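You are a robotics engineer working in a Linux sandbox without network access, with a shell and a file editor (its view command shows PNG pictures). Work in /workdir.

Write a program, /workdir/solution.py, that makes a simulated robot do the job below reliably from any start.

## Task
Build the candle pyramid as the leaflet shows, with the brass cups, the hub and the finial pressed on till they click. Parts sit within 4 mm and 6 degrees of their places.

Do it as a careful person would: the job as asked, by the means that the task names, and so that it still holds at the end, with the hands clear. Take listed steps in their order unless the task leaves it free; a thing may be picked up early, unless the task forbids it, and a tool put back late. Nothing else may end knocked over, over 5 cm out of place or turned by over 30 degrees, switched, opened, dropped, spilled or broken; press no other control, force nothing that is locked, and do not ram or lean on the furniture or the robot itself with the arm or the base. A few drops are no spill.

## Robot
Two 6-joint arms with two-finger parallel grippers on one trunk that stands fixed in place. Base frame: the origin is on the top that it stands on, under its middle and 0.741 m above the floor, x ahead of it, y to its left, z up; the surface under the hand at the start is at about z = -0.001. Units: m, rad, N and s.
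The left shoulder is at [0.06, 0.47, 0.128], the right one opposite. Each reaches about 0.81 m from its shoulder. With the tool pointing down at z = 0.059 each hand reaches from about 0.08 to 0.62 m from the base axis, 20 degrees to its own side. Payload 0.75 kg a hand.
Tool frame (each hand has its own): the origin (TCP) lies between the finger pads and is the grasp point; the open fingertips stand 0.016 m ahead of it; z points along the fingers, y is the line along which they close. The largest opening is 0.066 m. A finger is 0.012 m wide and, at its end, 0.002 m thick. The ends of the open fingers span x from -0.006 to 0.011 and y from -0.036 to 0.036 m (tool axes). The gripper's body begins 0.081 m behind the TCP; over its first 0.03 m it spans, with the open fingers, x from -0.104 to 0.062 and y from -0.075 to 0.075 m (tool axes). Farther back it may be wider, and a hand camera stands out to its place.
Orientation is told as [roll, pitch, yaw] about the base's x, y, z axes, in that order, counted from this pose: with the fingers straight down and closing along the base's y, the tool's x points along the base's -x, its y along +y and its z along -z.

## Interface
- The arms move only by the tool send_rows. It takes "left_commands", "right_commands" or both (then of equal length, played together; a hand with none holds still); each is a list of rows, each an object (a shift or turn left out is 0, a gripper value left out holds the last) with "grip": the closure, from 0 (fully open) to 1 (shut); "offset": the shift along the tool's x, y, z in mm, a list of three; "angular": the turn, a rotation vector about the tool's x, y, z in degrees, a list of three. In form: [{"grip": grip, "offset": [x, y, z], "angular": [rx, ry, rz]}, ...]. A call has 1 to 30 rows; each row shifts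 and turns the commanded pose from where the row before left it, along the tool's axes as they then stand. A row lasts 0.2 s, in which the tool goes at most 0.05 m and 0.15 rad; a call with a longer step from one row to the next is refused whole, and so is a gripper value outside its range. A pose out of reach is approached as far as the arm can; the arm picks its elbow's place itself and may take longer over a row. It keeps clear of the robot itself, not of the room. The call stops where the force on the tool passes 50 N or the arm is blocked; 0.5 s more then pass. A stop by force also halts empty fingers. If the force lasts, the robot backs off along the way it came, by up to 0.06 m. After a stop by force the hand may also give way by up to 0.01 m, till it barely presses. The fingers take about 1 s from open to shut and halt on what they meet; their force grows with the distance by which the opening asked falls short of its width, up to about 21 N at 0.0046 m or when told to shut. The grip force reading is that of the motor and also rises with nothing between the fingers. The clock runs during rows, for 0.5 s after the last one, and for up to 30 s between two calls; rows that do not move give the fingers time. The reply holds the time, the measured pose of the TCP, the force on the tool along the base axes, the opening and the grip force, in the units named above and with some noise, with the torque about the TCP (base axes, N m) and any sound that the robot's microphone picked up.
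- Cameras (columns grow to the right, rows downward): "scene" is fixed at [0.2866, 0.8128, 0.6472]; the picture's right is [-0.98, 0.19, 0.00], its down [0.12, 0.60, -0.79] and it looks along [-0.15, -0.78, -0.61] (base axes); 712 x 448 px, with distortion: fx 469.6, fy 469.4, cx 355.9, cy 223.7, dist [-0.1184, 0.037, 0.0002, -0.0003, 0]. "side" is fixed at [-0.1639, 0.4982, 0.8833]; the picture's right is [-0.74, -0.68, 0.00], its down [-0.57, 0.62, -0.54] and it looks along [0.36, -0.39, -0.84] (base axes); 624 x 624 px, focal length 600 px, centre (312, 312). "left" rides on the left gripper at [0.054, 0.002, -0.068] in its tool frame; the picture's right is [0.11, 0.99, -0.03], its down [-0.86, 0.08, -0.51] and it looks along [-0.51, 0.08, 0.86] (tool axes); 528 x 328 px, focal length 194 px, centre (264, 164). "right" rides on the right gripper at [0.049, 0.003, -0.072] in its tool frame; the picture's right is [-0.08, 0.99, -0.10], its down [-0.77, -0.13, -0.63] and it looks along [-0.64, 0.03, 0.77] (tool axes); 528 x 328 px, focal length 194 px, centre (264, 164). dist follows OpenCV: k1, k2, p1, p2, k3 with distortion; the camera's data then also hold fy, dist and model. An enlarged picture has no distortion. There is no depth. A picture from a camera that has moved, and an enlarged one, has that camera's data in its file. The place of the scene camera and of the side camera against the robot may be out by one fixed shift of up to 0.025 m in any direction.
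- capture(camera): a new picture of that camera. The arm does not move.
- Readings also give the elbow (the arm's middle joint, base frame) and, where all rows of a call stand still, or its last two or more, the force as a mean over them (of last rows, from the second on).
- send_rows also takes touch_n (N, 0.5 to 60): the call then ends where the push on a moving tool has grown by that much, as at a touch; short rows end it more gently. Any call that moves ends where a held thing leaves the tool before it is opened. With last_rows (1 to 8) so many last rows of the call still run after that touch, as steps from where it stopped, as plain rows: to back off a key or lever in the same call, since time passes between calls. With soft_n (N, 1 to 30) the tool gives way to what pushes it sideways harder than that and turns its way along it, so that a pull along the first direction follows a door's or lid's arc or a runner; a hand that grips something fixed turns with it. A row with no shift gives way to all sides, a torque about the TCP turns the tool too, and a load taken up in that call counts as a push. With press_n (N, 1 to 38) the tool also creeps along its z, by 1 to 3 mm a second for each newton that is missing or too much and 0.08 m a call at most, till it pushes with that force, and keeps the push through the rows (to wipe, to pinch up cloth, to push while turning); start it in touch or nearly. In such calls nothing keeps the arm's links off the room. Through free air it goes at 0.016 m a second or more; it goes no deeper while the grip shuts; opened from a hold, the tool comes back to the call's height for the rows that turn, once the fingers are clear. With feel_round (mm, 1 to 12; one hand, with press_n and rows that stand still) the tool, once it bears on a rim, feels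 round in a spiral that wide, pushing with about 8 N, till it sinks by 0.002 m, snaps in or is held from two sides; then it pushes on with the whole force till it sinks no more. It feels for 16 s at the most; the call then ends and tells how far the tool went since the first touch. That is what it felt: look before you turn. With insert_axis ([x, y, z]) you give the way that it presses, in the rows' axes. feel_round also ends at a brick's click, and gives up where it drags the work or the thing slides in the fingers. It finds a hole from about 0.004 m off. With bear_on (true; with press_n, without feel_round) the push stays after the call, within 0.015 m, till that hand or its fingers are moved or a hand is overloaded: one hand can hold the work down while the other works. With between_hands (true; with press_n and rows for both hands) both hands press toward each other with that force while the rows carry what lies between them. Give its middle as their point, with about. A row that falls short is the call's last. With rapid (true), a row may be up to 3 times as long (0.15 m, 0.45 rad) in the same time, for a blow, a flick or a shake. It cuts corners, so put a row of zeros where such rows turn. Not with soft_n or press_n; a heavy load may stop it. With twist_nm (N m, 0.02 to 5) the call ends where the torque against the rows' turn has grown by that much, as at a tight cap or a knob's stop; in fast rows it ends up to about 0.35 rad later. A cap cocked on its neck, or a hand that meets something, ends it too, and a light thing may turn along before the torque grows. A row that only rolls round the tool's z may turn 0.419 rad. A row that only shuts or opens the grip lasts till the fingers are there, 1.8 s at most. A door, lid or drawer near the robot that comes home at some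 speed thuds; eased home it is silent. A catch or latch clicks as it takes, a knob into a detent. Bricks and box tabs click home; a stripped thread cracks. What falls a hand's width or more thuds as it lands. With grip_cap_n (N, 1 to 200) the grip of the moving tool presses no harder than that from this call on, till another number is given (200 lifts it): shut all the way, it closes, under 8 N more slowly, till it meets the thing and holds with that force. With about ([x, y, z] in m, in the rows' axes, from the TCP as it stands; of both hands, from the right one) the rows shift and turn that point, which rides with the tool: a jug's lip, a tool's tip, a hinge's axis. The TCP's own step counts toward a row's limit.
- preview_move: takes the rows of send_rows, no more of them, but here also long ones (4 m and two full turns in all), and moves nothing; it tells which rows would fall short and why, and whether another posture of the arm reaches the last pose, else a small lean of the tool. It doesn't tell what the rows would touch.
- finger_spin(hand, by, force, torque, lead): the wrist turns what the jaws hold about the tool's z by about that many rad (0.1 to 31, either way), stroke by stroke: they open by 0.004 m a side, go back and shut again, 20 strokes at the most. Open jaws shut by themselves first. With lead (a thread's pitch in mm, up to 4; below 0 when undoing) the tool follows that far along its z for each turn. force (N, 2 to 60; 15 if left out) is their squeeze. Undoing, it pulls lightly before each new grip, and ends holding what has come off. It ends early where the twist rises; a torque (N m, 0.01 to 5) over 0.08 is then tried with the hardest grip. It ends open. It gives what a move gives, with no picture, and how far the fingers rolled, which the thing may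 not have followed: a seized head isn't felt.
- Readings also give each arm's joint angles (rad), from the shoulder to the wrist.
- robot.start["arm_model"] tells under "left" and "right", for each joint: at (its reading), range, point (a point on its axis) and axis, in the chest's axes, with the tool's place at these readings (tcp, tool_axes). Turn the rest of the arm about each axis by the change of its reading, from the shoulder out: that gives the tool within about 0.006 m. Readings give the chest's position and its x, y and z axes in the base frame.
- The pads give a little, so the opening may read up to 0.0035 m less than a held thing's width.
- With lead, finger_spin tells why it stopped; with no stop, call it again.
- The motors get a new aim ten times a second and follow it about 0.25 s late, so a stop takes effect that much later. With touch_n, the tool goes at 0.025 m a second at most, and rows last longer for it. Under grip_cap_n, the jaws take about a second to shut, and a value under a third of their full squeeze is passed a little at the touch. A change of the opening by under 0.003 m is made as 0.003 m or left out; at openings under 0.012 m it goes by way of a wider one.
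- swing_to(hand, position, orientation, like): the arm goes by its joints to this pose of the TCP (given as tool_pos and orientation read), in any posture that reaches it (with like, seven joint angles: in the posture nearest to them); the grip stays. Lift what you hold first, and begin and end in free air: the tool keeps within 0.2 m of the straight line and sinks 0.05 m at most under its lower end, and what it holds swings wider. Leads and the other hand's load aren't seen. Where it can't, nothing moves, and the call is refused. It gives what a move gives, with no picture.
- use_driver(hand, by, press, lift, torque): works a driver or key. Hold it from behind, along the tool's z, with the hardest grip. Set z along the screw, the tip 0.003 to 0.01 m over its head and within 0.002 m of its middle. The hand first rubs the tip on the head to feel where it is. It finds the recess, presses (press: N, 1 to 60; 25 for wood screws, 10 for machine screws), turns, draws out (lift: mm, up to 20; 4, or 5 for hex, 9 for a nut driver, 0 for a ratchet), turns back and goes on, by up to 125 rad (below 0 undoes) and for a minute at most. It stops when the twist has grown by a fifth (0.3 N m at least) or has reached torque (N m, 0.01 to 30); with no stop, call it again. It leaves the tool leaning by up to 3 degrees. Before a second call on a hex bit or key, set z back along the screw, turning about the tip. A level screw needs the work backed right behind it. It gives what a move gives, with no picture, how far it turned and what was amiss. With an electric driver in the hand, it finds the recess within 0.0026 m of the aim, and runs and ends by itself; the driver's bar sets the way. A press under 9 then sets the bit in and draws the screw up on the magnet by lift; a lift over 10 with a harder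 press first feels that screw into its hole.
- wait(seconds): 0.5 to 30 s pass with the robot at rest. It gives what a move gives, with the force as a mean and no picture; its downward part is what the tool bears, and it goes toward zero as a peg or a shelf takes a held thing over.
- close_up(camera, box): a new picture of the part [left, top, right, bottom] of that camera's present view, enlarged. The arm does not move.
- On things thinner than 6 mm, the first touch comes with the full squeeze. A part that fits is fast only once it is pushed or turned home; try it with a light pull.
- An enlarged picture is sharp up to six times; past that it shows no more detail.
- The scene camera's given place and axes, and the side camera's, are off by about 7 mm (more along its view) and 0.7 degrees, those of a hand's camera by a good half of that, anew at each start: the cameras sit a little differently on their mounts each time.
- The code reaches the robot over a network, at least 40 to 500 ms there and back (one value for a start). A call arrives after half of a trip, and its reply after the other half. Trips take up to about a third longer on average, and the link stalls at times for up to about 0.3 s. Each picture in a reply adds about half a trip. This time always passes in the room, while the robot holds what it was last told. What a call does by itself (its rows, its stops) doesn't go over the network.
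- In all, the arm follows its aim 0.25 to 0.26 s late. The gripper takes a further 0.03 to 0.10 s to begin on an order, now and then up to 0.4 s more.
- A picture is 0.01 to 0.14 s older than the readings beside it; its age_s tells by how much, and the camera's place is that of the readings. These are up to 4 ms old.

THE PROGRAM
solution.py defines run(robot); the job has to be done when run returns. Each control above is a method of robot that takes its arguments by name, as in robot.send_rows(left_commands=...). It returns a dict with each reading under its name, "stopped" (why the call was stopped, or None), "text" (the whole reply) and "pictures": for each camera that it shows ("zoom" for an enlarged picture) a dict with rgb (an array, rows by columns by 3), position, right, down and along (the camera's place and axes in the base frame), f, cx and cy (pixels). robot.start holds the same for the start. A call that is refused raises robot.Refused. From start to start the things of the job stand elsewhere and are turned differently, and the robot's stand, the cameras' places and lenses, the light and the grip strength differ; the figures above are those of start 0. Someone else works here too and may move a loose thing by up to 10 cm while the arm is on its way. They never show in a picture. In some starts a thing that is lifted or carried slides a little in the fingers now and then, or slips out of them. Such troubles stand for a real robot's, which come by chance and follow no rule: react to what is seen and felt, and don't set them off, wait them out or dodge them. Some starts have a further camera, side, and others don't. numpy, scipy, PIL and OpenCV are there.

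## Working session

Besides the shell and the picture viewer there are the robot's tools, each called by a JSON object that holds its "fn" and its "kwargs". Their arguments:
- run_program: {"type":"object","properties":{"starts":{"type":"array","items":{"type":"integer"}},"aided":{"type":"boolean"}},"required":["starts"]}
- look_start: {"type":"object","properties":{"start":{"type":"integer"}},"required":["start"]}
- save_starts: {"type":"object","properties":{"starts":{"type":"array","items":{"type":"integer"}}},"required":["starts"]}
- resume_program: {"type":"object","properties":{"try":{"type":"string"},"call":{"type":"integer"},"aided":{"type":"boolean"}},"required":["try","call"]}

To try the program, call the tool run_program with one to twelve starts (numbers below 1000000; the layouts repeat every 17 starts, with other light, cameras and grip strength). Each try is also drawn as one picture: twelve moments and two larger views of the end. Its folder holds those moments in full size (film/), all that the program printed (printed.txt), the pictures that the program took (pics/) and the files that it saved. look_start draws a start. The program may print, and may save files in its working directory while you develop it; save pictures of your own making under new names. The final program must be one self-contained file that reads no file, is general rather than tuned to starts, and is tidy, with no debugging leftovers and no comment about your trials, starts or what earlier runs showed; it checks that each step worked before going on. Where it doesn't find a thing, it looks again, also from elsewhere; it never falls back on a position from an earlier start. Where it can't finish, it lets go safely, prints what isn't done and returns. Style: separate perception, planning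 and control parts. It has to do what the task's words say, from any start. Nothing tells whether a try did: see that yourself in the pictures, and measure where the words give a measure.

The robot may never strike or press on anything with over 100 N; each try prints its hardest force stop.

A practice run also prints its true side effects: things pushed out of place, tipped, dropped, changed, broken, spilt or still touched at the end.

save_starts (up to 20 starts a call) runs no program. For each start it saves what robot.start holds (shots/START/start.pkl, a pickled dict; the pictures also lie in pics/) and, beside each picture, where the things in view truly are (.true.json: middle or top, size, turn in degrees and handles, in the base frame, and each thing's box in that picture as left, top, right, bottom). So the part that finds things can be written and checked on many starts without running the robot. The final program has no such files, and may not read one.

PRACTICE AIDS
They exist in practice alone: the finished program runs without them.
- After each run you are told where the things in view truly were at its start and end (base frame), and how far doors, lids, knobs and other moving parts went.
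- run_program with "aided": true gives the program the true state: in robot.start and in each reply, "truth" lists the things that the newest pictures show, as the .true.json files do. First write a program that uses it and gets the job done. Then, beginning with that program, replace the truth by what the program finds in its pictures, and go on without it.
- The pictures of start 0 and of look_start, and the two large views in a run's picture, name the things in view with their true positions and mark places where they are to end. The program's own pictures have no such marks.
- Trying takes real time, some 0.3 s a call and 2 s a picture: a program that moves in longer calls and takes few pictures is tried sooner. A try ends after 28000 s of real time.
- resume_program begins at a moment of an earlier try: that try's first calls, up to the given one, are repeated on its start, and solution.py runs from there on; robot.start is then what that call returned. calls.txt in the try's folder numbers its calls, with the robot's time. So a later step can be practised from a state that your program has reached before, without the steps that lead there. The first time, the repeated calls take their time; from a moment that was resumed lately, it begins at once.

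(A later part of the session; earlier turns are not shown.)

```bash
cd /workdir && cat src/i_control.py src/j_job.py
```

```text
# ======================================================================================
# Control. The joints are soft and have friction, so each aim leads its joint by a little.
# ======================================================================================

FRICTION_LEAD = np.array([4.7, 10, 7, 1.2, 1.2, 5]) * 1e-3
JOINT_GIVE = np.array([4, 3.6, 3.8, 12, 11, 15]) * 1e-6
SLACK = 4
TRAVEL_PACE, CARRY_PACE, WORK_PACE, NEAR_ENOUGH = 55, 35, 6, 12
READING_SIGNS = {"left": np.array([-1, 1, 1, -1, 1, -1]), "right": np.ones(6)}


class Setback(Exception):
    """A step did not go as planned; it may be tried again."""


def sag(joints):
    """How far the arm's own weight turns each joint past its aim."""
    angles = joints[1], joints[1] + joints[2], joints[3], joints[4]
    (upper, lower, roll, bend), (co_upper, co_lower, co_roll, co_bend) = np.sin(angles), np.cos(angles)
    elbow = 11.2 * lower + 2.2 * (lower * co_bend + co_lower * co_roll * bend)
    return 1e-3 * np.array([0, elbow + 19 * upper + 3.3 * co_upper, elbow, -9 * lower * roll * bend,
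                            7.5 * (co_lower * bend + lower * co_roll * co_bend), 0])


class Arm:
    def __init__(self, robot, scene, chain):
        self.robot, self.scene, self.chain, self.side = robot, scene, chain, chain.side
        self.command, self.in_step = read_tool(robot.start, self.side), False
        self.push, self.clicks = np.zeros(6), 0

    @property
    def load(self):
        return next((thing for thing in self.scene.things if thing.parent is self.chain), None)

    def take(self, reply):
        self.clicks += any(sound in reply["text"] for sound in ("click", "snap"))
        for chain in self.scene.chains:
            chain.read(reply)
        if reply["stopped"]:
            self.command, self.in_step = read_tool(reply, self.side), False
            raise Setback(reply["stopped"])

    def send(self, aims, gap=None):
        """Commands these joint angles, a row for each unless the step is too long for one."""
        rows, previous, self.push = [], joints_for(self.command), np.zeros(6)
        for aim in aims:
            step = twist_of(inverse(self.command) @ link_poses(aim)[-1])
            parts = int(max(norm(step[:3]) / 45, norm(step[3:]) / 0.135)) + 1
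            for pose in link_poses(np.linspace(previous, aim, parts + 1)[1:])[-1]:
                step = twist_of(inverse(self.command) @ pose)
                offset, angular = step[:3].round(1), (step[3:] / DEG).round(2)
                self.command = self.command @ nudge(np.r_[offset, angular * DEG])
                rows.append({"offset": offset.tolist(), "angular": angular.tolist()})
            previous = aim
        if gap is not None:
            rows[0]["grip"] = float(np.clip(1 - gap / FULL_GAP, 0, 1))
        for first in range(0, len(rows), 30):
            self.take(self.robot.send_rows(**{f"{self.side}_commands": rows[first:first + 30]}))

    def set_gap(self, gap):
        self.send([joints_for(self.command)] * 3, gap)

    def get_in_step(self):
        """Rows add up from the last command, which the robot may have cut short; naming it outright settles it."""
        if self.in_step:
            return
        aim = self.chain.joints - sag(self.chain.joints)
        self.command, self.in_step = link_poses(aim)[-1], True
        with suppress(self.robot.Refused):
            self.take(self.robot.swing_to(
                hand=self.side, position=((self.command[:3, 3] + shoulder_of(self.side)) / 1000).tolist(),
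                orientation=Rotation.from_matrix((self.command @ FINGERS_DOWN)[:3, :3]).as_euler("xyz").tolist(),
                like=np.insert(aim * READING_SIGNS[self.side], 2, 0).tolist()))

    def follow(self, path, pace):
        """Moves through these joint angles, easing in and out, by up to `pace` millimetres a row."""
        path = np.array(path)
        if not (np.isfinite(path).all() and in_range(path[-1], slack=0.1)):
            raise Setback("a pose is out of reach")
        self.get_in_step()
        marks = np.r_[0, np.cumsum(travel(path[:-1], path[1:]))]
        stations = [0.0]
        while stations[-1] < marks[-1]:
            stations.append(stations[-1] + min(pace, 4 + 0.7 * stations[-1], 1.5 + 0.35 * (marks[-1] - stations[-1])))
        joints = np.array([np.interp(stations, marks, angles) for angles in path.T]).T
        leads = FRICTION_LEAD * np.round(np.clip(np.diff(joints, axis=0) / 4e-4, -1, 1))
        self.send([angles - sag(angles) + lead for angles, lead in zip(joints[1:], leads)])

    def go(self, goal):
        """Travels to about these joint angles round all that is known; tells whether it got there."""
        for _ in range(2):
            if travel(self.chain.joints, goal) > NEAR_ENOUGH and (path := Space(self.scene, self.chain).route(goal)):
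                self.follow(path, CARRY_PACE if self.load else TRAVEL_PACE)
                self.in_step = False
            else:
                break
        return travel(self.chain.joints, goal) <= NEAR_ENOUGH

    def slide(self, tool):
        """Moves the tool in a straight line, a short way or straight up or down."""
        start = self.chain.pose()
        twist = twist_of(inverse(start) @ tool)
        if norm((tool - start)[:2, 3]) > 30 or norm(twist[3:]) > 20 * DEG:
            raise Setback(f"the {self.side} hand is not where its work is")
        shares = np.linspace(0, 1, int(norm(twist[:3]) / 5) + 2)
        self.follow(self.chain.solve(np.array([start @ nudge(share * twist) for share in shares])), WORK_PACE)

    def lift(self, height):
        self.slide(rise(height) @ self.chain.pose())

    def miss(self, tool, point):
        """How far this point of the hand is from where that tool pose puts it."""
        return apply(tool, point) - apply(self.chain.pose(), point)

    def edge(self, move, point, force):
        """Shifts the aim for this point of the hand, sparing the sticky waist, and bears down there with a force."""
        self.get_in_step()
        screws = self.chain.screws(self.chain.joints, apply(self.chain.pose(), point))
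        step = np.linalg.lstsq(screws[:, 1:] * np.repeat([1, 25], 3)[:, None], np.r_[move, 0, 0, 0], rcond=None)[0]
        start, push = joints_for(self.command), -force * JOINT_GIVE * screws[2] / self.chain.size
        aim = start + np.r_[0, step] + push - self.push
        if not in_range(aim, slack=0.15):
            raise Setback("a pose is out of reach")
        self.send([(start + aim) / 2, aim])
        self.push = push

    def sink(self, tool, point, stride, limit):
        """Lowers the hand to this pose, steering on the way, or till it bears with about `limit` newtons.

        Tells how high above the pose it ends.
        """
        miss, steered, lag, force = self.miss(tool, point), np.zeros(2), 0.0, 0.0
        while miss[2] < -0.7 and force < limit:
            steering = np.clip(steered + 0.7 * miss[:2] * (lag < SLACK), -5, 5) - steered
            drop = min(stride, 0.5 - miss[2], max(0.0, SLACK + stride - lag))
            force += 2 * (lag > SLACK)
            self.edge(np.r_[steering, -drop], point, force)
            before, miss = miss, self.miss(tool, point)
            steered, lag = steered + steering, lag + drop - (miss[2] - before[2])
        return -miss[2]

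    def press(self, point, forces):
        """Pushes down with each force in turn, till something clicks."""
        clicks = self.clicks
        for force in forces:
            if self.clicks == clicks:
                self.edge(np.zeros(3), point, force)

    def let_up(self):
        self.send(np.linspace(joints_for(self.command), self.chain.joints - sag(self.chain.joints), 4)[1:])

    def photograph(self, points=None):
        """A picture from the hand's camera: all of its view, or the part round these points."""
        if points is None:
            data = self.robot.capture(camera=self.side)["pictures"][self.side]
        else:
            view = View(self.chain, self.scene.posture(), self.chain.lens)
            pixels = np.clip(view.project(points), 0, view.size)
            half = view.size * np.clip(((np.ptp(pixels, axis=0) + 24) / view.size).max(), 1 / 6, 1) / 2
            middle = np.clip((pixels.min(0) + pixels.max(0)) / 2, half, view.size - half)
            frame = [int(round(edge)) for edge in (*(middle - half), *(middle + half))]
            data = self.robot.close_up(camera=self.side, box=frame)["pictures"]["zoom"]
        self.chain.joints = joints_for(read_camera(data, self.side) @ inverse(self.chain.bracket))
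        return Picture(self.chain, self.scene.posture(), data)


# ======================================================================================
# The job: looking round.
# ======================================================================================

OVERVIEW = ((130, 300, 130, 75), (150, 200, 130, 60), (260, 320, 140, 55), (400, 330, 130, 75), (410, 220, 130, 60),
            (280, 200, 130, 75), (540, 30, 230, 45))


def area_round(thing, half):
    return thing.centre()[:2] + np.array([[-half], [half]])


class Lookout:
    """Moves the cameras about to calibrate the arms and to find things."""

    def __init__(self, robot):
        self.scene = Scene(robot.start)
        self.arms = [Arm(robot, self.scene, chain) for chain in self.scene.chains]
        self.base = None

    def other(self, arm):
        return self.arms[arm is self.arms[0]]

    def make_room(self, arm):
        other = self.other(arm)
        if not other.load:
            other.go(parked(other.chain))

    def go(self, arm, goals):
        """Goes to the first of these joint angles to which there is a way."""
        self.make_room(arm)
        if not any(arm.go(goal) for goal in goals[:8]):
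            raise Setback(f"the {arm.side} arm finds no free way")

    def park(self):
        for arm in 2 * sorted(self.arms, key=lambda arm: -arm.chain.pose()[1, 3] * SIDES[arm.side]):
            arm.go(parked(arm.chain))

    def face(self, arm, points, distance, elevation, unlike=(), without=()):
        """Brings the arm's camera to where it has a clear view of the points."""
        self.make_room(arm)
        eyes = [picture.pose()[:3, 3] for picture in unlike]
        self.go(arm, clear_views(Space(self.scene, arm.chain), points, self.scene.bodies(*without), self.scene.posture(),
                                 distance, elevation, eyes))
        if arm.chain.gap < FULL_GAP - 5 and not arm.load:
            arm.set_gap(FULL_GAP)

    def overlook(self, arm, place, half, elevation, unlike=()):
        """A picture of the square of this half width round a place on the table."""
        points = lattice(*(middle + np.linspace(-half, half, 5) for middle in place), [20])
        self.face(arm, points, 300, elevation, unlike, self.scene.things)
        return arm.photograph(points)

    def find_base(self):
        pictures = []
        for arm in self.arms * 3:
            pictures.append(self.overlook(arm, (320, 0), 200, 75, pictures))
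            for pose in self.scene.finds(BASE, pictures[-1:], WORK_AREA, 1):
                close = arm.photograph(apply(pose, BASE.shape.skin))
                fits = [fit(BASE.shape, pose @ spin, doubt(3, 2), [close], []) for spin in spins(8)[:4]]
                pose, matches = max(fits, key=lambda result: quality(result[1]))
                level = shift(*pose[:2, 3], 0) @ turn_z(math.atan2(pose[1, 0], pose[0, 0]))
                self.base = self.scene.add(BASE, level, doubt(np.array([50, 50, 0.05]), np.array([0.02, 0.02, 20])))
                self.scene.belief.learn([sighting_of(self.base, match) for match in matches])
                return arm
        raise Setback("the base is not to be seen")

    def calibrate(self):
        self.park()
        first = self.find_base()
        for arm in (first, self.other(first)):
            good = 0
            self.make_room(arm)
            for _ in range(20):
                self.go(arm, calibration_views(self.scene, arm.chain, self.base))
                margin = 1.5 if good < 3 else 1.1
                picture = arm.photograph(apply(self.base.pose(), margin * BASE.shape.skin))
                good += self.scene.observe(self.base, [picture]) > GOOD_MATCH
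                if good == 11:
                    break
            else:
                raise Setback(f"the {arm.side} arm could not be calibrated")

    def overview(self):
        pictures = []
        for arm in self.arms:
            for x, y, half, elevation in OVERVIEW:
                pictures.append(self.overlook(arm, (x, y * SIDES[arm.side]), half, elevation, pictures[-2:]))
            arm.chain.gain = balance([picture.raw for picture in pictures[-len(OVERVIEW):]])
        return pictures

    def survey(self):
        """Finds all things; those that are easiest to tell come first, so that they explain their pixels."""
        kinds = (leaflet_kind(self.scene.chains[0].size), CANDLE_TRAY, VANE_TRAY,
                 TURNTABLE, VANE, HUB, BEAM, PILLAR, CANDLE, FINIAL, CUP)
        for _ in range(3):
            pictures = self.overview()
            for kind in kinds:
                if missing := kind.count - len(self.scene.of(kind)):
                    for pose in self.scene.finds(kind, pictures, WORK_AREA, missing):
                        self.scene.add(kind, pose, level_doubt(kind, pose, 2, 3))
            if all(len(self.scene.of(kind)) == kind.count for kind in kinds):
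                self.scene.surveyed = True
                return
        raise Setback("not all parts are to be seen")

    def nearest(self, thing):
        """The free arm that is nearest to the thing."""
        return min(self.arms, key=lambda arm: (bool(arm.load), norm(arm.chain.shoulder()[:3, 3] - thing.centre())))

    def close_looks(self, arm, thing, count=2):
        points, pictures = scattered(thing.skin(), 40), []
        for _ in range(count):
            self.face(arm, points, 110 + thing.kind.shape.radius, 45, pictures, [thing])
            pictures.append(arm.photograph(points))
        return pictures

    def find_again(self, thing, pictures, area):
        for pose in self.scene.finds(thing.kind, pictures, area, 1, thing):
            thing.put(None, pose, level_doubt(thing.kind, pose, 2, 3))
            thing.lost = False
            return True
        return False

    def inspect(self, thing):
        """Measures where a thing is. If it is not where it was, searches ever more widely."""
        for half in (130, 220, None, 130, None, 0):
            if not thing.lost:
                thing.stir(1.5, 2)
                pictures = self.close_looks(self.nearest(thing), thing)
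                if self.scene.observe(thing, pictures) > SURE_MATCH:
                    return
                if self.find_again(thing, pictures, area_round(thing, 40)) and self.scene.observe(thing, pictures) > GOOD_MATCH:
                    return
            thing.lost, pictures = True, []
            if half is None:
                self.find_again(thing, self.overview(), WORK_AREA)
            elif half:
                for _ in range(3):
                    pictures.append(self.overlook(self.nearest(thing), thing.centre()[:2], half, 65, pictures))
                self.find_again(thing, pictures, area_round(thing, half))
        raise Setback(f"the {thing.kind.name} is not to be seen")
```

```bash
cd /workdir && cat src/k_build.py
```

```text
# ======================================================================================
# The job: building.
# ======================================================================================

TRIES_PER_PART = 8
PRESS_FORCES = range(8, 41, 4)
ENTRY_OFFSETS = ((0, 0), (0, 0), (1.2, 0), (-1.2, 0), (0, 1.2), (0, -1.2))


def slip_doubt(thing, share):
    """How a held part may sit differently in the fingers: it slides along the pads and pivots between them."""
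    pads = inverse(thing.value) @ shift(*PINCH_POINT)
    return doubt(share * np.array([2, 0.5, 3]), share * np.array([1.5, 5, 1.5]), pads)


def round_mouth(pose, depth, kind):
    """Points round the place where a part meets its seat."""
    reach = min(kind.shape.extent[1], 12) + 3
    length = kind.shape.extent[0] if kind is BEAM else reach
    return apply(pose, lattice(np.linspace(-length, length, 3), (-reach, 0, reach), depth + np.array([1, 6, 12])))


class Builder:
    def __init__(self, robot):
        self.lookout = Lookout(robot)
        self.scene, self.arms = self.lookout.scene, self.lookout.arms

    def build(self):
        self.lookout.calibrate()
        self.lookout.survey()
        for step in STEPS:
            while free_seats(self.scene, step):
                self.persist(self.add_part, step)

    def persist(self, action, *arguments):
        for tries_left in reversed(range(TRIES_PER_PART)):
            try:
                return action(*arguments)
            except Setback as setback:
                if not tries_left:
                    raise
                print(f"Trying again, as {setback}.")
                self.recover()

    def recover(self):
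        """Gives up for lost what is no longer in the fingers."""
        for arm in self.arms:
            if arm.load and not self.holds(arm):
                part = arm.load
                part.put(None, part.pose(), doubt(5, 10))
                part.lost = True

    def holds(self, arm):
        return -4.5 < arm.chain.gap - arm.load.pinch.width / arm.chain.size < 2.5 and arm.chain.gap > 2

    def goals(self, step):
        """The free seats; of those that would be in each other's way, the farthest."""
        seats = free_seats(self.scene, step)
        if step.kind is not VANE:
            seats = [max(seats, key=lambda seat: norm((seat.pose() - self.arms[0].chain.shoulder())[:2, 3]))]
        return [seat.stop() for seat in seats]

    def plan(self, part, step):
        move = plan_move(self.scene, part, self.goals(step))
        if move is None:
            raise Setback(f"there is no way to bring the {part.kind.name} to its place")
        return self.arms[self.scene.chains.index(move.chain)], move

    def add_part(self, step):
        loose = [part for part in self.scene.of(step.kind) if not part.seat]
        part = max(loose, key=lambda part: (part.parent is not None, part.lost))
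        for _ in range(5):
            if part.parent not in self.scene.chains:
                self.lookout.inspect(part)
                self.pick(part, *self.plan(part, step))
            arm, move = self.plan(part, step)
            if move.stop.seat:
                return self.fit_in(part, arm, move.stop.seat, move.spin)
            self.set_down(part, arm, move.stop.pose @ move.spin)
        raise Setback(f"the {part.kind.name} does not get nearer to its place")

    def pick(self, part, arm, move):
        self.lookout.go(arm, [arm.chain.solve(rise(HOVER) @ part.pose() @ move.hold)])
        arm.set_gap(open_gap(arm.chain, move.pinch))
        part.stir(0.7, 0.7)
        if self.scene.observe(part, [arm.photograph(part.skin())]) < GOOD_MATCH:
            raise Setback(f"the {part.kind.name} is not under the fingers")
        tool = part.pose() @ move.hold
        arm.slide(rise(4) @ tool)
        arm.sink(tool, PINCH_POINT, 2.5, 1)
        arm.set_gap(0)
        part.put(arm.chain, part.pose(), doubt(0.1, 0.1))
        part.pinch = move.pinch
        if not self.holds(arm):
            self.release(part, arm)
            raise Setback(f"the fingers missed the {part.kind.name}")
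        arm.lift(HOVER)
        self.check_hold(part, arm, 1)

    def check_hold(self, part, arm, share):
        """Measures how the part sits in the fingers. Tells whether the hand's camera could make it out."""
        if not self.holds(arm):
            raise Setback(f"the {part.kind.name} has left the fingers")
        picture = arm.photograph(np.vstack([part.skin(), part.skin() - 10 * UP]))
        for share in (share, 3):
            part.loosen(slip_doubt(part, share))
            if self.scene.observe(part, [picture]) > GOOD_MATCH:
                return True
        return False

    def release(self, part, arm):
        part.put(None, part.pose(), level_doubt(part.kind, part.pose(), 2, 5))
        arm.let_up()
        arm.set_gap(open_gap(arm.chain, part.pinch))
        arm.lift(HOVER)

    def set_down(self, part, arm, pose):
        self.lookout.go(arm, [arm.chain.solve(rise(HOVER) @ pose @ inverse(part.value))])
        self.check_hold(part, arm, 0.5)
        tool, point = pose @ inverse(part.value), apply(part.value, part.kind.shape.centre)
        arm.slide(rise(4) @ tool)
        arm.sink(tool, point, 2.5, 1)
        self.release(part, arm)

    def watch(self, part, arm, seat):
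        """Measures the hovering part against its seat; where the hand's own camera leaves doubt, the other one helps."""
        onlooker, guides = self.lookout.other(arm), seat.guides(self.scene)
        self.lookout.base.stir((1, 1, 0.7), (0.1, 0.1, 0.3))
        for guide in guides:
            guide.loosen(doubt(0.2, np.array([0.3, 0.3, 10 if guide.kind is HUB else 0])) * (guide.kind is not BASE))
        unseen = [] if self.check_hold(part, arm, 0.5) else [part]
        pictures = [arm.photograph(np.vstack([guide.skin() for guide in guides]))]
        unseen += [guide for guide in guides if self.scene.observe(guide, pictures) < GOOD_MATCH]
        for elevation in (40, 25):
            if unseen or max(self.scene.spread(part, guide) for guide in guides) > 0.7:
                mouth = round_mouth(*seat.gates(self.scene)[0], part.kind)
                self.lookout.face(onlooker, mouth, 110 + part.kind.shape.radius, elevation, pictures)
                pictures.append(onlooker.photograph(np.vstack([mouth - 25 * UP, part.skin()])))
                seen = [thing for thing in (*guides, part) if self.scene.observe(thing, pictures[-1:]) > GOOD_MATCH]
                unseen = [thing for thing in unseen if thing not in seen]
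        if unseen:
            raise Setback(f"the {unseen[0].kind.name} is not where it should be")

    def enter(self, part, arm, seat, spin, gate):
        """Lines the part up over a mouth or tip and starts it in, trying round about if it is blocked."""
        pose, depth = seat.gates(self.scene)[gate]
        for offset in ENTRY_OFFSETS:
            tool, tip = pose @ shift(*offset, depth) @ spin @ inverse(part.value), (part.value @ inverse(spin))[:3, 3]
            arm.slide(rise(8) @ tool)
            if arm.sink(rise(-5) @ tool, tip, 2.5, 5) < 2.6:
                return
            arm.lift(12)
            self.check_hold(part, arm, 0.3)
        raise Setback(f"the {part.kind.name} does not go in")

    def fit_in(self, part, arm, seat, spin):
        self.lookout.go(arm, [arm.chain.solve(seat.pose() @ rise(seat.stop().lift) @ spin @ inverse(part.value))])
        self.watch(part, arm, seat)
        clicks = arm.clicks
        for gate in range(len(seat.gates(self.scene))):
            self.enter(part, arm, seat, spin, gate)
        tool, tip = seat.gates(self.scene)[-1][0] @ spin @ inverse(part.value), (part.value @ inverse(spin))[:3, 3]
        arm.sink(rise(-6) @ tool, tip, 4, 3)
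        if part.kind.clicks and arm.clicks == clicks:
            arm.let_up()
            arm.press(tip, PRESS_FORCES)
        self.release(part, arm)
        self.confirm(part, seat, arm)

    def confirm(self, part, seat, arm):
        part.put(seat.host, seat.pose(), doubt(np.array([0.5, 0.5, 3]), 2))
        self.scene.observe(part, [arm.photograph(part.skin())])
        part.seat = seat


def run(robot):
    Builder(robot).build()
```

```bash
cd /workdir && cat src/d_body.py src/e_belief.py
```

```text
# ======================================================================================
# The robot's body, in its own millimetres.
# ======================================================================================

SIDES = {"left": 1, "right": -1}
JOINT_AXES = (2, 1, 1, 2, 1, 2)
JOINT_PLACES = np.array([(0, 0, 0), (0, 0, 0), (59.6, 0, 300), (0, 0, 200), (0, 0, 100), (0, 0, 199.7)])
JOINT_RANGE = np.array([(-2.4, -1.5, 0.5, -2.2, 0.3, -2.9), (2.4, 1.15, 2.95, 2.2, 2.15, 2.9)])
FINGERS_DOWN = turn_y(math.pi)
PINCH_POINT = np.array([2.5, 0, 11])
FULL_GAP = 66


def finger_shape(sign):
    sections = ((16.5, (-6, 11), (0, 2.5)), (-35, (-24, 24), (4.5, 26)), (-50, (-27, 27), (5.5, 27)),
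                (-72, (-19, 19), (5.5, 28)))
    return Shape([Block([(x, sign * y, z) for z, xs, ys in sections for x in xs for y in ys], 20)], grain=7)


FINGERS = {sign: finger_shape(sign) for sign in (1, -1)}
PALM = Shape([box((-18, 26), (-75, 75), (-96, -72), 20), box((-40, 15), (-20, 20), (-135, -96), 20),
              box((18, 64), (-14, 14), (-92, -64), 20), box((-112, -40), (-23, 23), (-134, -92), 20),
              Turned([(45, -215), (45, -135)], 20)], grain=18)
FOREARM = Shape([Turned([(42, -30), (42, 300)], 20)], grain=35)
UPPER_ARM = Shape([box((-35, 35), (-45, 45), (0, 325), 20)], grain=35)
FOOT = Shape([Turned([(75, -140), (75, -45), (62, -45), (62, 45)], 20)], grain=35)
PLATE = Shape([box((-105, 105), (-105, 215), (-140, -112), 20)], grain=35)
MAST = Shape([Turned([(55, 0), (55, 130), (35, 150), (20, 400)], 20)], grain=35)


def shoulder_of(side):
    return np.array([60, 470 * SIDES[side], 128.0])


def link_poses(joints, size=1.0):
    """The pose of each link against the shoulder; the last one is the tool's."""
    poses = []
    for i, (axis, place) in enumerate(zip(JOINT_AXES, JOINT_PLACES)):
        step = turn_about(axis, joints[..., i])
        step[..., :3, 3] = place * size
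        poses.append(poses[-1] @ step if poses else step)
    return poses


def joints_for(tool, size=1.0):
    """The joint angles that give these tool poses against the shoulder; NaN beyond reach."""
    wrist = tool[..., :3, 3] / size - JOINT_PLACES[5, 2] * tool[..., :3, 2]
    upper, lower, span = norm(JOINT_PLACES[2]), JOINT_PLACES[3:5, 2].sum(), norm(wrist, axis=-1)
    crook = math.atan2(JOINT_PLACES[2, 0], JOINT_PLACES[2, 2])
    span = np.where((norm(wrist[..., :2], axis=-1) > 110) & (span < upper + lower), span, np.nan)
    waist = np.arctan2(wrist[..., 1], wrist[..., 0])
    shoulder = (np.arctan2(norm(wrist[..., :2], axis=-1), wrist[..., 2]) - crook
                - np.arccos((upper ** 2 + span ** 2 - lower ** 2) / (2 * upper * span)))
    elbow = crook + np.arccos((span ** 2 - upper ** 2 - lower ** 2) / (2 * upper * lower))
    rest = (turn_z(waist) @ turn_y(shoulder + elbow)).swapaxes(-1, -2) @ tool
    return np.stack([waist, shoulder, elbow, np.arctan2(rest[..., 1, 2], rest[..., 0, 2]),
                     np.arccos(np.clip(rest[..., 2, 2], -1, 1)), np.arctan2(rest[..., 2, 1], -rest[..., 2, 0])], -1)


def in_range(joints, slack=0.0):
    return ((joints > JOINT_RANGE[0] - slack) & (joints < JOINT_RANGE[1] + slack)).all(-1)


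def read_tool(reply, side):
    """The tool's pose against its shoulder, as the motors tell it."""
    roll, pitch, yaw = reply[f"{side}_orientation"]
    place = 1000 * np.array(reply[f"{side}_tool_pos"]) - shoulder_of(side)
    return shift(*place) @ turn_z(yaw) @ turn_y(pitch) @ turn_x(roll) @ FINGERS_DOWN


def read_camera(data, side):
    """A hand camera's pose against its shoulder, as the motors tell it."""
    left, _, right = np.linalg.svd(np.array([data["right"], data["down"], data["along"]]).T)
    pose = shift(*(1000 * np.array(data["position"]) - shoulder_of(side)))
    pose[:3, :3] = left @ right
    return pose


# ======================================================================================
# Perception: one joint estimate of the arms' calibration and of where everything is.
# ======================================================================================

PICTURE_JITTER = np.repeat([0.2, 0.06 * DEG], 3)

Sighting = namedtuple("Sighting", "thing picture seen rows offset")


class Belief:
    """A Gaussian prior over all unknowns, and the sightings that are not yet folded into it."""

    def __init__(self):
        self.unknowns, self.sightings = [], []
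        self.drift, self.prior = np.zeros(0), np.zeros((0, 0))
        self.covariance = self.prior

    def commit(self):
        for unknown in self.unknowns:
            unknown.anchor = unknown.value
        self.sightings, self.drift, self.prior = [], 0 * self.drift, self.covariance

    def enrol(self, unknown, covariance):
        self.commit()
        slot = slice(len(self.drift), len(self.drift) + len(covariance))
        self.unknowns.append(unknown)
        self.drift = np.zeros(slot.stop)
        self.prior = self.covariance = np.pad(self.prior, (0, len(covariance)))
        self.prior[slot, slot] = covariance
        return slot

    def learn(self, sightings):
        """Solves for all unknowns, and for a small error in the pose of each picture."""
        self.sightings += sightings
        pictures = list(dict.fromkeys(sighting.picture for sighting in self.sightings))
        count = len(self.drift)
        state = np.r_[self.drift, np.zeros(6 * len(pictures))]
        stiffness = np.eye(len(state))
        stiffness[:count, :count] = inverse(self.prior)
        for step in range(4):
            normal, pull = stiffness.copy(), -stiffness @ state
            for thing, picture, seen, rows, offset in self.sightings:
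                expected = inverse(picture.pose()) @ thing.pose(picture.posture)
                jitter = count + 6 * pictures.index(picture) + np.arange(6)
                slope = np.zeros((6, len(state)))
                slope[:, :count] = rows @ thing.jacobian_in(picture)
                slope[:, jitter] = rows @ adjoint(inverse(expected)) * PICTURE_JITTER
                misfit = offset - rows @ twist_of(inverse(seen) @ expected) - slope[:, jitter] @ state[jitter]
                weight = 1 / (1 + misfit @ misfit / 12) if step > 1 else 1
                normal += weight * slope.T @ slope
                pull += weight * slope.T @ misfit
            state += np.linalg.solve(normal, pull)
            self.drift = state[:count]
            for unknown in self.unknowns:
                unknown.update()
        covariance = inverse(normal)[:count, :count]
        self.covariance = (covariance + covariance.T) / 2


class Unknown:
    def __init__(self, belief, value, covariance):
        self.belief, self.anchor, self.value = belief, value, value
        self.slot = belief.enrol(self, covariance)

    def update(self):
        self.value = self.anchor + self.belief.drift[self.slot]

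    def loosen(self, covariance):
        """Allows that it has changed by about this much."""
        self.belief.commit()
        self.belief.prior[self.slot, self.slot] += covariance


class Frame(Unknown):
    """A pose against a parent: another frame, an arm's tool or, with None, the table."""

    def __init__(self, belief, parent, value, covariance):
        super().__init__(belief, value, covariance)
        self.parent = parent

    def update(self):
        self.value = self.anchor @ nudge(self.belief.drift[self.slot])

    def pose(self, posture=None):
        return self.parent.pose(posture) @ self.value if self.parent else self.value

    def jacobian(self, posture):
        result = self.parent.jacobian(posture) if self.parent else np.zeros((6, len(self.belief.drift)))
        result[:, self.slot] = adjoint(self.pose(posture))
        return result

    def jacobian_in(self, picture):
        """How the unknowns move this frame against the picture's camera, in its own axes."""
        change = self.jacobian(picture.posture) - picture.chain.camera.jacobian(picture.posture)
        return adjoint(inverse(self.pose(picture.posture))) @ change

    def put(self, parent, pose, covariance):
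        """Forgets what was known and starts anew from this pose, riding on this parent."""
        self.belief.commit()
        self.parent = parent
        self.anchor = self.value = inverse(parent.pose()) @ pose if parent else pose
        self.belief.prior[self.slot, :] = self.belief.prior[:, self.slot] = 0
        self.loosen(covariance)


class Thing(Frame):
    seat, pinch, lost = None, None, False

    def __init__(self, belief, kind, pose, covariance):
        super().__init__(belief, None, pose, covariance)
        self.kind = kind

    def centre(self):
        return apply(self.pose(), self.kind.shape.centre)

    def skin(self):
        return apply(self.pose(), self.kind.shape.skin)

    def stir(self, mm, degrees):
        """Allows that it has moved by about this much along and about the table's axes."""
        self.loosen(level_doubt(self.kind, self.pose(), mm, degrees))

    def body(self):
        return Body(self, self.kind.shape, self.pose())


def level_doubt(kind, pose, mm, degrees):
    """Deviations along and about the table's axes at the thing's centre."""
    return doubt(np.array(mm), np.array(degrees), inverse(pose) @ shift(*apply(pose, kind.shape.centre)))


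class Chain:
    """An arm as it truly stands. A posture gives the joint readings and finger gap of each chain."""

    def __init__(self, belief, side, size, start):
        self.belief, self.side, self.scale = belief, side, size
        self.read(start)
        self.lens, self.gain = start["pictures"][side], np.ones(3, np.float32)
        self.bracket = inverse(read_tool(start, side)) @ read_camera(self.lens, side)
        self.mount = Frame(belief, None, np.eye(4), doubt(np.array([7, 7, 9]), 0.6))
        self.offsets = Unknown(belief, np.zeros(6), np.diag(np.square([0.025, 0.025, 0.025, 0.06, 0.05, 0.06])))
        self.camera = Frame(belief, self, self.bracket, doubt(5, 0.5))

    def read(self, reply):
        self.joints = joints_for(read_tool(reply, self.side))
        self.gap = 1000 * reply[f"{self.side}_finger_gap"]

    @property
    def size(self):
        return self.scale.value[0]

    def shoulder(self):
        return shift(*self.size * shoulder_of(self.side)) @ self.mount.value

    def links(self, joints):
        shoulder = self.shoulder()
        return [shoulder @ pose for pose in link_poses(joints + self.offsets.value, self.size)]

    def tool(self, joints):
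        return self.links(joints)[-1]

    def pose(self, posture=None):
        return self.tool(posture[self][0] if posture else self.joints)

    def solve(self, tool):
        return joints_for(inverse(self.shoulder()) @ tool, self.size) - self.offsets.value

    def screws(self, joints, point):
        """How each joint shifts this point of the hand and turns the hand."""
        links = np.array(self.links(joints))
        axes = links[range(6), :3, JOINT_AXES]
        return np.hstack([np.cross(axes, point - links[:, :3, 3]), axes]).T

    def jacobian(self, posture):
        result = np.zeros((6, len(self.belief.drift)))
        result[:, self.mount.slot] = adjoint(self.shoulder())
        result[:, self.offsets.slot] = self.screws(posture[self][0], np.zeros(3))
        result[:3, self.scale.slot] = self.pose(posture)[:3, 3:] / self.size
        return result

    def bodies(self, joints, gap):
        """Fingers, palm, forearm and upper arm; their poses include the robot's size."""
        links, grow = self.links(joints), np.diag([self.size] * 3 + [1])
        fingers = [Body(self, shape, links[5] @ grow @ shift(0, sign * gap / 2, 0)) for sign, shape in FINGERS.items()]
        return fingers + [Body(self, shape, links[i] @ grow) for shape, i in ((PALM, 5), (FOREARM, 2), (UPPER_ARM, 1))]

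    def stand(self):
        pose = self.shoulder() @ turn_z(math.pi * (SIDES[self.side] < 0)) @ np.diag([self.size] * 3 + [1])
        return [Body(None, FOOT, pose), Body(None, PLATE, pose)]
```

```bash
cd /workdir && cat src/f_pictures.py src/g_finding.py
```

```text
# ======================================================================================
# Perception: matching a shape's edges to pictures.
# ======================================================================================

DIRECTIONS = 12
DARK_LEVEL = 20


def contrast(change):
    """A change of colour, with hue counting for more than brightness."""
    mean = change.mean(-1, keepdims=True)
    return mean + 2.5 * (change - mean)


def ramp(values, low, high):
    return np.clip((values - low) / (high - low), 0, 1)


def balance(images):
    """Gains that undo a camera's tint and exposure. The bluest things in this room are the grey ones."""
    tones = np.log(np.vstack([cv2.resize(np.float32(image), (132, 82), interpolation=cv2.INTER_AREA).reshape(-1, 3)
                              for image in images]) + 1)
    brightness, yellow = tones.mean(1, keepdims=True), tones[:, 1] - tones[:, 2]
    tint = np.median((tones - brightness)[yellow <= np.percentile(yellow, 30)], 0)
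    return np.float32(130 * np.exp(-tint - np.percentile(brightness, 80)))


class View:
    """What a hand camera takes in, with the arms in a given posture."""

    def __init__(self, chain, posture, lens):
        self.chain, self.posture = chain, posture
        self.focal, self.centre = lens["f"], np.array([lens["cx"], lens["cy"]]) - 0.5
        self.size = np.array(np.shape(lens["rgb"])[1::-1])

    def pose(self):
        return self.chain.camera.pose(self.posture)

    def project(self, points):
        local = apply(inverse(self.pose()), points)
        return local[..., :2] / np.maximum(local[..., 2:], 1) * self.focal + self.centre

    def robot_screens(self):
        return [body for chain, stance in self.posture.items()
                for body in chain.bodies(*stance)[:2 if chain is self.chain else None]]

    def shows(self, points, screens):
        """Which of the points are in the picture and not hidden by the robot or these bodies."""
        pixels, eye = self.project(points), self.pose()[:3, 3]
        shown = ((pixels > 3) & (pixels < self.size - 4)).all(1)
        for _, shape, pose in screens + self.robot_screens():
            into = inverse(pose)
            shown[shown] = ~shape.hides(apply(into, points[shown]), apply(into, eye), 0.3)
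        return shown


class Picture(View):
    def __init__(self, chain, posture, data):
        super().__init__(chain, posture, data)
        self.raw = cv2.GaussianBlur(np.float32(data["rgb"]), (0, 0), 0.7)
        self.ridge_maps = {}

    @cached_property
    def image(self):
        return self.raw * self.chain.gain

    @cached_property
    def edge_maps(self):
        """How strong an edge each pixel shows, for each direction."""
        tone = np.log(self.image + DARK_LEVEL)
        gx, gy = contrast(cv2.Sobel(tone, -1, 1, 0) / 8), contrast(cv2.Sobel(tone, -1, 0, 1) / 8)
        xx, xy, yy = (gx * gx).mean(2), (gx * gy).mean(2), (gy * gy).mean(2)
        maps = []
        for i in range(DIRECTIONS):
            c, s = math.cos(i * math.pi / DIRECTIONS), math.sin(i * math.pi / DIRECTIONS)
            across = c * c * xx + 2 * c * s * xy + s * s * yy
            energy = np.maximum(across - 5 * (xx + yy - across), 0)
            maps.append(np.uint8(255 * energy / (energy + 0.045 ** 2)))
        return maps

    def ridges(self, tolerance):
        """The edge maps, widened by this many pixels."""
        if tolerance not in self.ridge_maps:
            width = 2 * tolerance + 1
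            self.ridge_maps[tolerance] = np.array([
                cv2.blur(cv2.dilate(layer, np.ones((width, width))), (width, width)) for layer in self.edge_maps])
        return self.ridge_maps[tolerance]

    def crossings(self, pixels, normals, reach):
        """The edges met along each normal: their offsets, and their strengths from 0 to 1."""
        steps = np.arange(-reach - 1.5, reach + 1.6, 0.5)
        line = pixels[:, None] + steps[:, None] * normals[:, None]
        aside = 1.5 * normals[:, None, ::-1] * [1, -1]
        lines = [cv2.remap(self.image, np.float32(line + side * aside), None, cv2.INTER_CUBIC,
                           borderMode=cv2.BORDER_REPLICATE) for side in (-1, 0, 1)]
        profile = sum(lines) / 3
        level = cv2.blur(profile, (13, 1))[:, 1:-1] + DARK_LEVEL
        change = profile[:, 2:] - profile[:, :-2]
        across = (contrast(change / level) ** 2).mean(2)
        along = (contrast((lines[2] - lines[0])[:, 1:-1] / (3 * level)) ** 2).mean(2)
        steepness = norm(contrast(change), axis=2)
        before, here, after = steepness[:, :-2], steepness[:, 1:-1], steepness[:, 2:]
        energy = np.maximum(across - 3 * along, 0)[:, 1:-1] * ((here >= before) & (here > after))
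        offsets = steps[2:-2] + np.clip(0.25 * (before - after) / np.minimum(before - 2 * here + after, -1e-6), -1, 1)
        return offsets, energy / (energy + 0.03 ** 2)

    def colour_map(self, colour):
        """How much each pixel has this colour, and how much it tells about it."""
        red, green, blue = np.moveaxis(np.log(self.image + 5), 2, 0)
        warm, reddish = ramp(red - green, 0.05, 0.12), ramp(red - 2 * green + blue, 0.3, 0.5)
        glare = ramp(self.raw[..., 0], 225, 245)
        if colour == WARM:
            return warm * (1 - reddish), np.maximum(warm, 1 - 0.9 * glare)
        if colour == RED:
            return reddish, np.maximum(reddish, 1 - 0.9 * glare)
        pale = ramp(red - green, -0.12, -0.06)
        return pale * ramp(blue, math.log(160), math.log(200)) if colour == WHITE else pale, 1 - warm


class Outline:
    """The edges that a shape should show in a picture, and how a twist of the shape moves them."""

    def __init__(self, picture, shape, pose, screens, spacing):
        self.picture, self.seen = picture, inverse(picture.pose()) @ pose
        points, planes, sorts = shape.edges(inverse(self.seen)[:3, 3], spacing / picture.focal)
        shown = picture.shows(apply(pose, points), screens)
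        points, self.sorts, axes = points[shown], sorts[shown], self.seen[:3, :3]
        local = apply(self.seen, points)
        rays, self.scales = local[:, :2] / local[:, 2:], picture.focal / local[:, 2]
        self.pixels = rays * picture.focal + picture.centre
        self.normals = unit(planes[shown] @ axes[:2].T)
        slope = (axes[:2] - rays[:, :, None] * axes[2]) * self.scales[:, None, None]
        self.motion = np.concatenate([slope, np.cross(points[:, None], slope)], 2)
        self.across = (self.motion * self.normals[:, :, None]).sum(1)
        self.weights = np.where(self.sorts == CREASE, 0.3, 1.0)

    def scores(self, twists, tolerance):
        some = slice(None, None, len(self.pixels) // 150 + 1)
        moved = self.pixels[some, :, None] + self.motion[some] @ twists.T + 0.5
        column, row = (np.clip(moved[:, i], 0, self.picture.size[i] - 1).astype(int) for i in range(2))
        heading = np.arctan2(self.normals[some, 1], self.normals[some, 0])
        layer = np.round(heading * DIRECTIONS / math.pi).astype(int) % DIRECTIONS
        return some.step * self.weights[some] @ self.picture.ridges(tolerance)[layer[:, None], row, column] / 255


def search(outlines, covariance):
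    """The twist, drawn from this covariance, that lays the outlines best on the pictures' edges."""
    root = np.linalg.cholesky(covariance + doubt(0.01, 0.01))
    across = np.vstack([outline.across for outline in outlines]) @ root
    grip, total = across.T @ across / len(across), sum(outline.weights.sum() for outline in outlines)
    draws = np.vstack([np.zeros(6), dice.normal(size=(1500, 6))])
    for tolerance in [t for t in (16, 8, 4) if t < math.sqrt(np.trace(grip)) / 2] + [2, 2, 1]:
        scores = sum(outline.scores(draws @ root.T, tolerance) for outline in outlines) / total
        best = draws[np.argsort(0.004 * (draws ** 2).sum(1) - scores)[:20]]
        scatter = np.linalg.cholesky(inverse(3 * np.eye(6) + 3 * grip / tolerance ** 2))
        draws = np.vstack([best, np.repeat(best, 30, 0) + dice.normal(size=(600, 6)) @ scatter.T])
    return root @ draws[0]


Match = namedtuple("Match", "outline information pull found count")


def snap(outlines, covariance, origin, reach):
    """Draws the outlines onto the nearest edges. Gives the twist and each picture's match."""
    crossings = [outline.picture.crossings(outline.pixels, outline.normals, reach) for outline in outlines]
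    stiffness, twist = inverse(covariance + doubt(0.01, 0.01)), np.zeros(6)
    for slack in np.geomspace(reach, max(1.0, reach / 3), 5):
        matches = []
        for outline, (offsets, strengths) in zip(outlines, crossings):
            misses = (offsets - (outline.across @ twist)[:, None]) / np.hypot(slack, 0.2 * outline.scales)[:, None]
            support = strengths / (1 + misses ** 2) ** 2
            chosen = np.arange(len(support)), support.argmax(1)
            weights = support[chosen] * min(0.5, 15 / len(support)) / (0.4 ** 2 + (0.2 * outline.scales) ** 2)
            found = outline.weights @ (strengths / (1 + misses ** 4)).max(1)
            matches.append(Match(outline, (outline.across.T * weights) @ outline.across,
                                 (outline.across.T * weights) @ offsets[chosen], found, outline.weights.sum()))
        twist = np.linalg.solve(stiffness + sum(match.information for match in matches),
                                stiffness @ origin + sum(match.pull for match in matches))
    return twist, matches


def outlines_of(shape, pose, pictures, screens, spacing=2.0):
    outlines = [Outline(picture, shape, pose, screens, spacing) for picture in pictures]
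    return [outline for outline in outlines if outline.weights.sum() >= 10]


def fit(shape, guess, covariance, pictures, screens):
    """The pose near the guess at which the shape matches the pictures, and the matches."""
    pose, matches = guess, []
    for share in (1.0, 0.15):
        outlines = outlines_of(shape, pose, pictures, screens, 3.0)
        if outlines:
            pose = pose @ nudge(search(outlines, share * covariance))
    for reach in (4, 2.5):
        outlines = outlines_of(shape, pose, pictures, screens)
        twist, matches = snap(outlines, covariance, twist_of(inverse(pose) @ guess), reach)
        pose = pose @ nudge(twist)
    return pose, matches


def quality(matches):
    """The share of the expected edges that the pictures show."""
    return sum(match.found for match in matches) / (sum(match.count for match in matches) + 3)


def sighting_of(thing, match):
    rows = np.linalg.cholesky(match.information + inverse(doubt(1000, 1000))).T
    return Sighting(thing, match.outline.picture, match.outline.seen, rows, np.linalg.solve(rows.T, match.pull))


# ======================================================================================
# Perception: finding things and keeping track of them.
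# ======================================================================================

WORK_AREA = np.array([(-20, -540), (700, 540)])
GOOD_MATCH, SURE_MATCH = 0.45, 0.68

Find = namedtuple("Find", "score pose")


def ground_under(places, bodies):
    """The height of the table, or of a tray or the base, at these places."""
    points, heights = np.c_[places, np.full(len(places), 8.0)], np.zeros(len(places))
    for owner, shape, pose in bodies:
        if owner and owner.kind in (BASE, CANDLE_TRAY, VANE_TRAY):
            heights[shape.solids[0].distance(apply(inverse(pose), points)) < 0] = TRAY_HEIGHT
    return heights


class ColourHull:
    """Where, over an area of the table, the pictures show a kind's colour that no known body explains."""

    def __init__(self, kind, pictures, area, bodies):
        self.kind, self.cell = kind, max(2.5, kind.shape.radius / 25)
        self.border = int(kind.shape.radius / self.cell) + 6
        self.corner = area[0] - self.border * self.cell
        self.rows, self.columns = ((area[1] - area[0]) / self.cell).astype(int) + 2 * self.border
        self.places = self.corner + self.cell * lattice(range(self.rows), range(self.columns))
        self.raised = ground_under(self.places, bodies) > 0
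        known = [body for body in bodies if body.owner is None or body.owner.kind.colour in (kind.colour, WHITE)]
        top = max(apply(pose, kind.shape.skin)[:, 2].max() for pose in kind.poses)
        self.heights = (np.arange(int(top / (2 * self.cell)) + 1) + 0.5) * 2 * self.cell
        layers = (len(self.heights), self.rows, self.columns)
        votes, voters, least = (np.full(layers, value, np.float32) for value in (0.1, 0.3, 1.0))
        for picture in pictures:
            evidence = self.evidence(picture, known)
            for i, height in enumerate(self.heights):
                vote, voter = cv2.split(self.warp(evidence, picture, height))
                votes[i] += vote
                voters[i] += voter
                np.minimum(least[i], vote + 1 - voter, out=least[i])
        self.support = votes / voters
        self.solid = np.minimum(least, self.support)

    def evidence(self, picture, known):
        likeness, telling = map(np.float32, picture.colour_map(self.kind.colour))
        for _, shape, pose in known + picture.robot_screens():
            points = apply(pose, shape.skin)
            points = points[apply(inverse(picture.pose()), points)[:, 2] > 3]
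            if len(points):
                rim = cv2.convexHull(np.int32(picture.project(points)))
                cv2.fillConvexPoly(telling, rim, 0)
                cv2.polylines(telling, [rim], True, 0, 3)
        row, column = np.indices(telling.shape)
        right, down, ahead = picture.pose()[2, :3]
        telling[right * (column - picture.centre[0]) + down * (row - picture.centre[1]) + ahead * picture.focal > 0] = 0
        return cv2.merge([likeness * telling, telling])

    def warp(self, image, picture, height):
        grid = np.array([(0, self.cell, self.corner[0]), (self.cell, 0, self.corner[1]), (0, 0, height), (0, 0, 1)])
        lens = np.array([(picture.focal, 0, picture.centre[0]), (0, picture.focal, picture.centre[1]), (0, 0, 1)])
        return cv2.warpPerspective(image, lens @ inverse(picture.pose())[:3] @ grid, (self.columns, self.rows),
                                   flags=cv2.INTER_LINEAR | cv2.WARP_INVERSE_MAP)

    def lookup(self, volume, cells, points):
        layer = np.clip(points[:, 2] / (2 * self.cell), 0, len(self.heights) - 1).astype(int)
        row, column = np.round(points[:, :2] / self.cell).astype(int).T
        return volume.ravel()[cells[:, None] + (layer * self.rows + row) * self.columns + column].mean(1)

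    def surround(self, pose):
        """Points close beside the shape as it is seen from above."""
        shape = self.kind.shape
        points = shape.centre + (shape.extent + 3 * self.cell) * dice.uniform(-1, 1, (6000, 3))
        points = points[(abs(shape.distance(points) - 2 * self.cell) < 0.5 * self.cell) & (apply(pose, points)[:, 2] > 0)]
        for height in (1e4, -1e4):
            points = points[~shape.hides(points, apply(inverse(pose), height * UP), self.cell)]
        return scattered(points, 30)

    def scores(self, rest):
        """How well the colour fills the shape but not its surroundings, for its turns and likely places."""
        kind = self.kind
        core = kind.filling[norm(kind.filling - kind.filling.mean(0), axis=1).argmin()]
        rest = shift(*-apply(rest, core)[:2], 0) @ rest
        cells = np.arange(self.rows * self.columns).reshape(self.rows, -1)
        cells = cells[self.border:-self.border, self.border:-self.border].ravel()
        cells = cells[self.raised[cells] == (apply(rest, kind.shape.skin)[:, 2].min() > 3)]
        cells = cells[self.lookup(self.support, cells, apply(rest, core[None])) > 0.35]
        poses = spins(1 if kind.symmetry > 2 and abs(rest[2, 2]) > 0.99 else 48) @ rest
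        inside, beside = np.vstack([kind.filling[:20], scattered(kind.filling[:500], 15)]), self.surround(rest)
        scores = np.array([self.lookup(self.support, cells, apply(pose, inside))
                           - self.lookup(self.solid, cells, apply(pose, beside)) for pose in poses])
        return scores, poses, self.places[cells]

    def guesses(self, count):
        """The likeliest poses at each of so many separate places."""
        tables = [self.scores(rest) for rest in self.kind.poses]
        for _ in range(count):
            scores, _, places = max(tables, key=lambda table: table[0].max(initial=0))
            best = scores.max(initial=0)
            if best < 0.15:
                return
            middle, found = places[scores.max(0).argmax()], []
            for scores, poses, places in tables:
                near = norm(places - middle, axis=1) < np.clip(0.6 * self.kind.shape.radius, 20, 45)
                here, scores[:, near] = scores * near, 0
                for _ in range(3):
                    if here.max(initial=0) > 0.65 * best:
                        i, j = np.unravel_index(here.argmax(), here.shape)
                        found.append(Find(here[i, j], shift(*places[j], 0) @ poses[i]))
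                        here[np.cos((np.arange(len(poses)) - i) * 2 * math.pi / len(poses)) > 0.77] = 0
            yield sorted(found, key=lambda find: -find.score)[:12]


def refined(kind, guess, pictures, screens):
    """The guess fitted to the edges in its clearest pictures."""
    points = apply(guess.pose, kind.filling[:30])
    clearest = sorted(pictures, key=lambda picture: -picture.shows(points, screens).mean() ** 2
                      * picture.focal / norm(picture.pose()[:3, 3] - points[0]))[:3]
    slack = max(3, kind.shape.radius / 20)
    height, tilt = (20, 4) if kind is BASE else (3, 5) if kind.pinches else (0.5, 0.5)
    covariance = level_doubt(kind, guess.pose, (slack, slack, height), (tilt, tilt, 20 if kind.symmetry > 2 else 5))
    pose, matches = fit(kind.shape, guess.pose, covariance, clearest, screens)
    return Find(quality(matches) + 0.2 * (guess.score - 0.6), pose)


def overlap(shape, pose, other):
    return (shape.distance(apply(inverse(other) @ pose, shape.skin)) < 2).mean() > 0.05


class Scene:
    """Both arms and all the things that have been found."""

    def __init__(self, start):
        self.belief, self.things = Belief(), []
        size = Unknown(self.belief, np.ones(1), np.diag([0.05 ** 2]))
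        self.chains = [Chain(self.belief, side, size, start) for side in SIDES]
        for chain in self.chains:
            chain.gain = balance([chain.lens["rgb"]])
        self.surveyed = False

    def posture(self):
        return {chain: (chain.joints, chain.gap) for chain in self.chains}

    def of(self, kind):
        return [thing for thing in self.things if thing.kind is kind]

    def bodies(self, *without):
        return [thing.body() for thing in self.things if thing not in without and not thing.lost]

    def add(self, kind, pose, covariance):
        self.things.append(Thing(self.belief, kind, pose, covariance))
        return self.things[-1]

    def observe(self, thing, pictures):
        """Looks for the thing about where it should be, learns from what is seen and tells the quality."""
        shape, screens = thing.kind.shape, self.bodies(thing)
        slope = thing.jacobian_in(pictures[0])
        covariance = slope @ self.belief.covariance @ slope.T + doubt(0.3, 0.1)
        pose, _ = fit(shape, thing.pose(), covariance, pictures, screens)
        matches = [snap([outline], doubt(0.7, 0.7, shift(*shape.centre)), np.zeros(6), 3)[1][0]
                   for outline in outlines_of(shape, pose, pictures, screens)]
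        if quality(matches) > GOOD_MATCH:
            self.belief.learn([sighting_of(thing, match) for match in matches if quality([match]) > 0.7 * GOOD_MATCH])
        return quality(matches)

    def spread(self, thing, other):
        """How unsure it is, sideways, where the thing's origin lies against the other thing."""
        posture = self.posture()
        slope = (adjoint(shift(*-thing.pose()[:3, 3])) @ (thing.jacobian(posture) - other.jacobian(posture)))[:2]
        return math.sqrt(np.linalg.eigvalsh(slope @ self.belief.covariance @ slope.T)[-1])

    def finds(self, kind, pictures, area, count, without=None):
        """Up to so many poses, best first, at which the pictures show a thing of this kind that is not yet known."""
        screens = self.bodies(without)
        stands = [body for chain in self.chains for body in chain.stand()]
        found, chosen = [], []
        for guesses in ColourHull(kind, pictures, area, screens + stands).guesses(2 * count + 8):
            found.append(max((refined(kind, guess, pictures, screens) for guess in guesses), key=lambda find: find.score))
            chosen = []
            for find in sorted(found, key=lambda find: -find.score):
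                if find.score > GOOD_MATCH and not any(overlap(kind.shape, find.pose, other.pose) for other in chosen):
                    chosen.append(find)
            if sum(find.score > SURE_MATCH for find in chosen) >= count:
                break
        return [find.pose for find in chosen[:count]]
```

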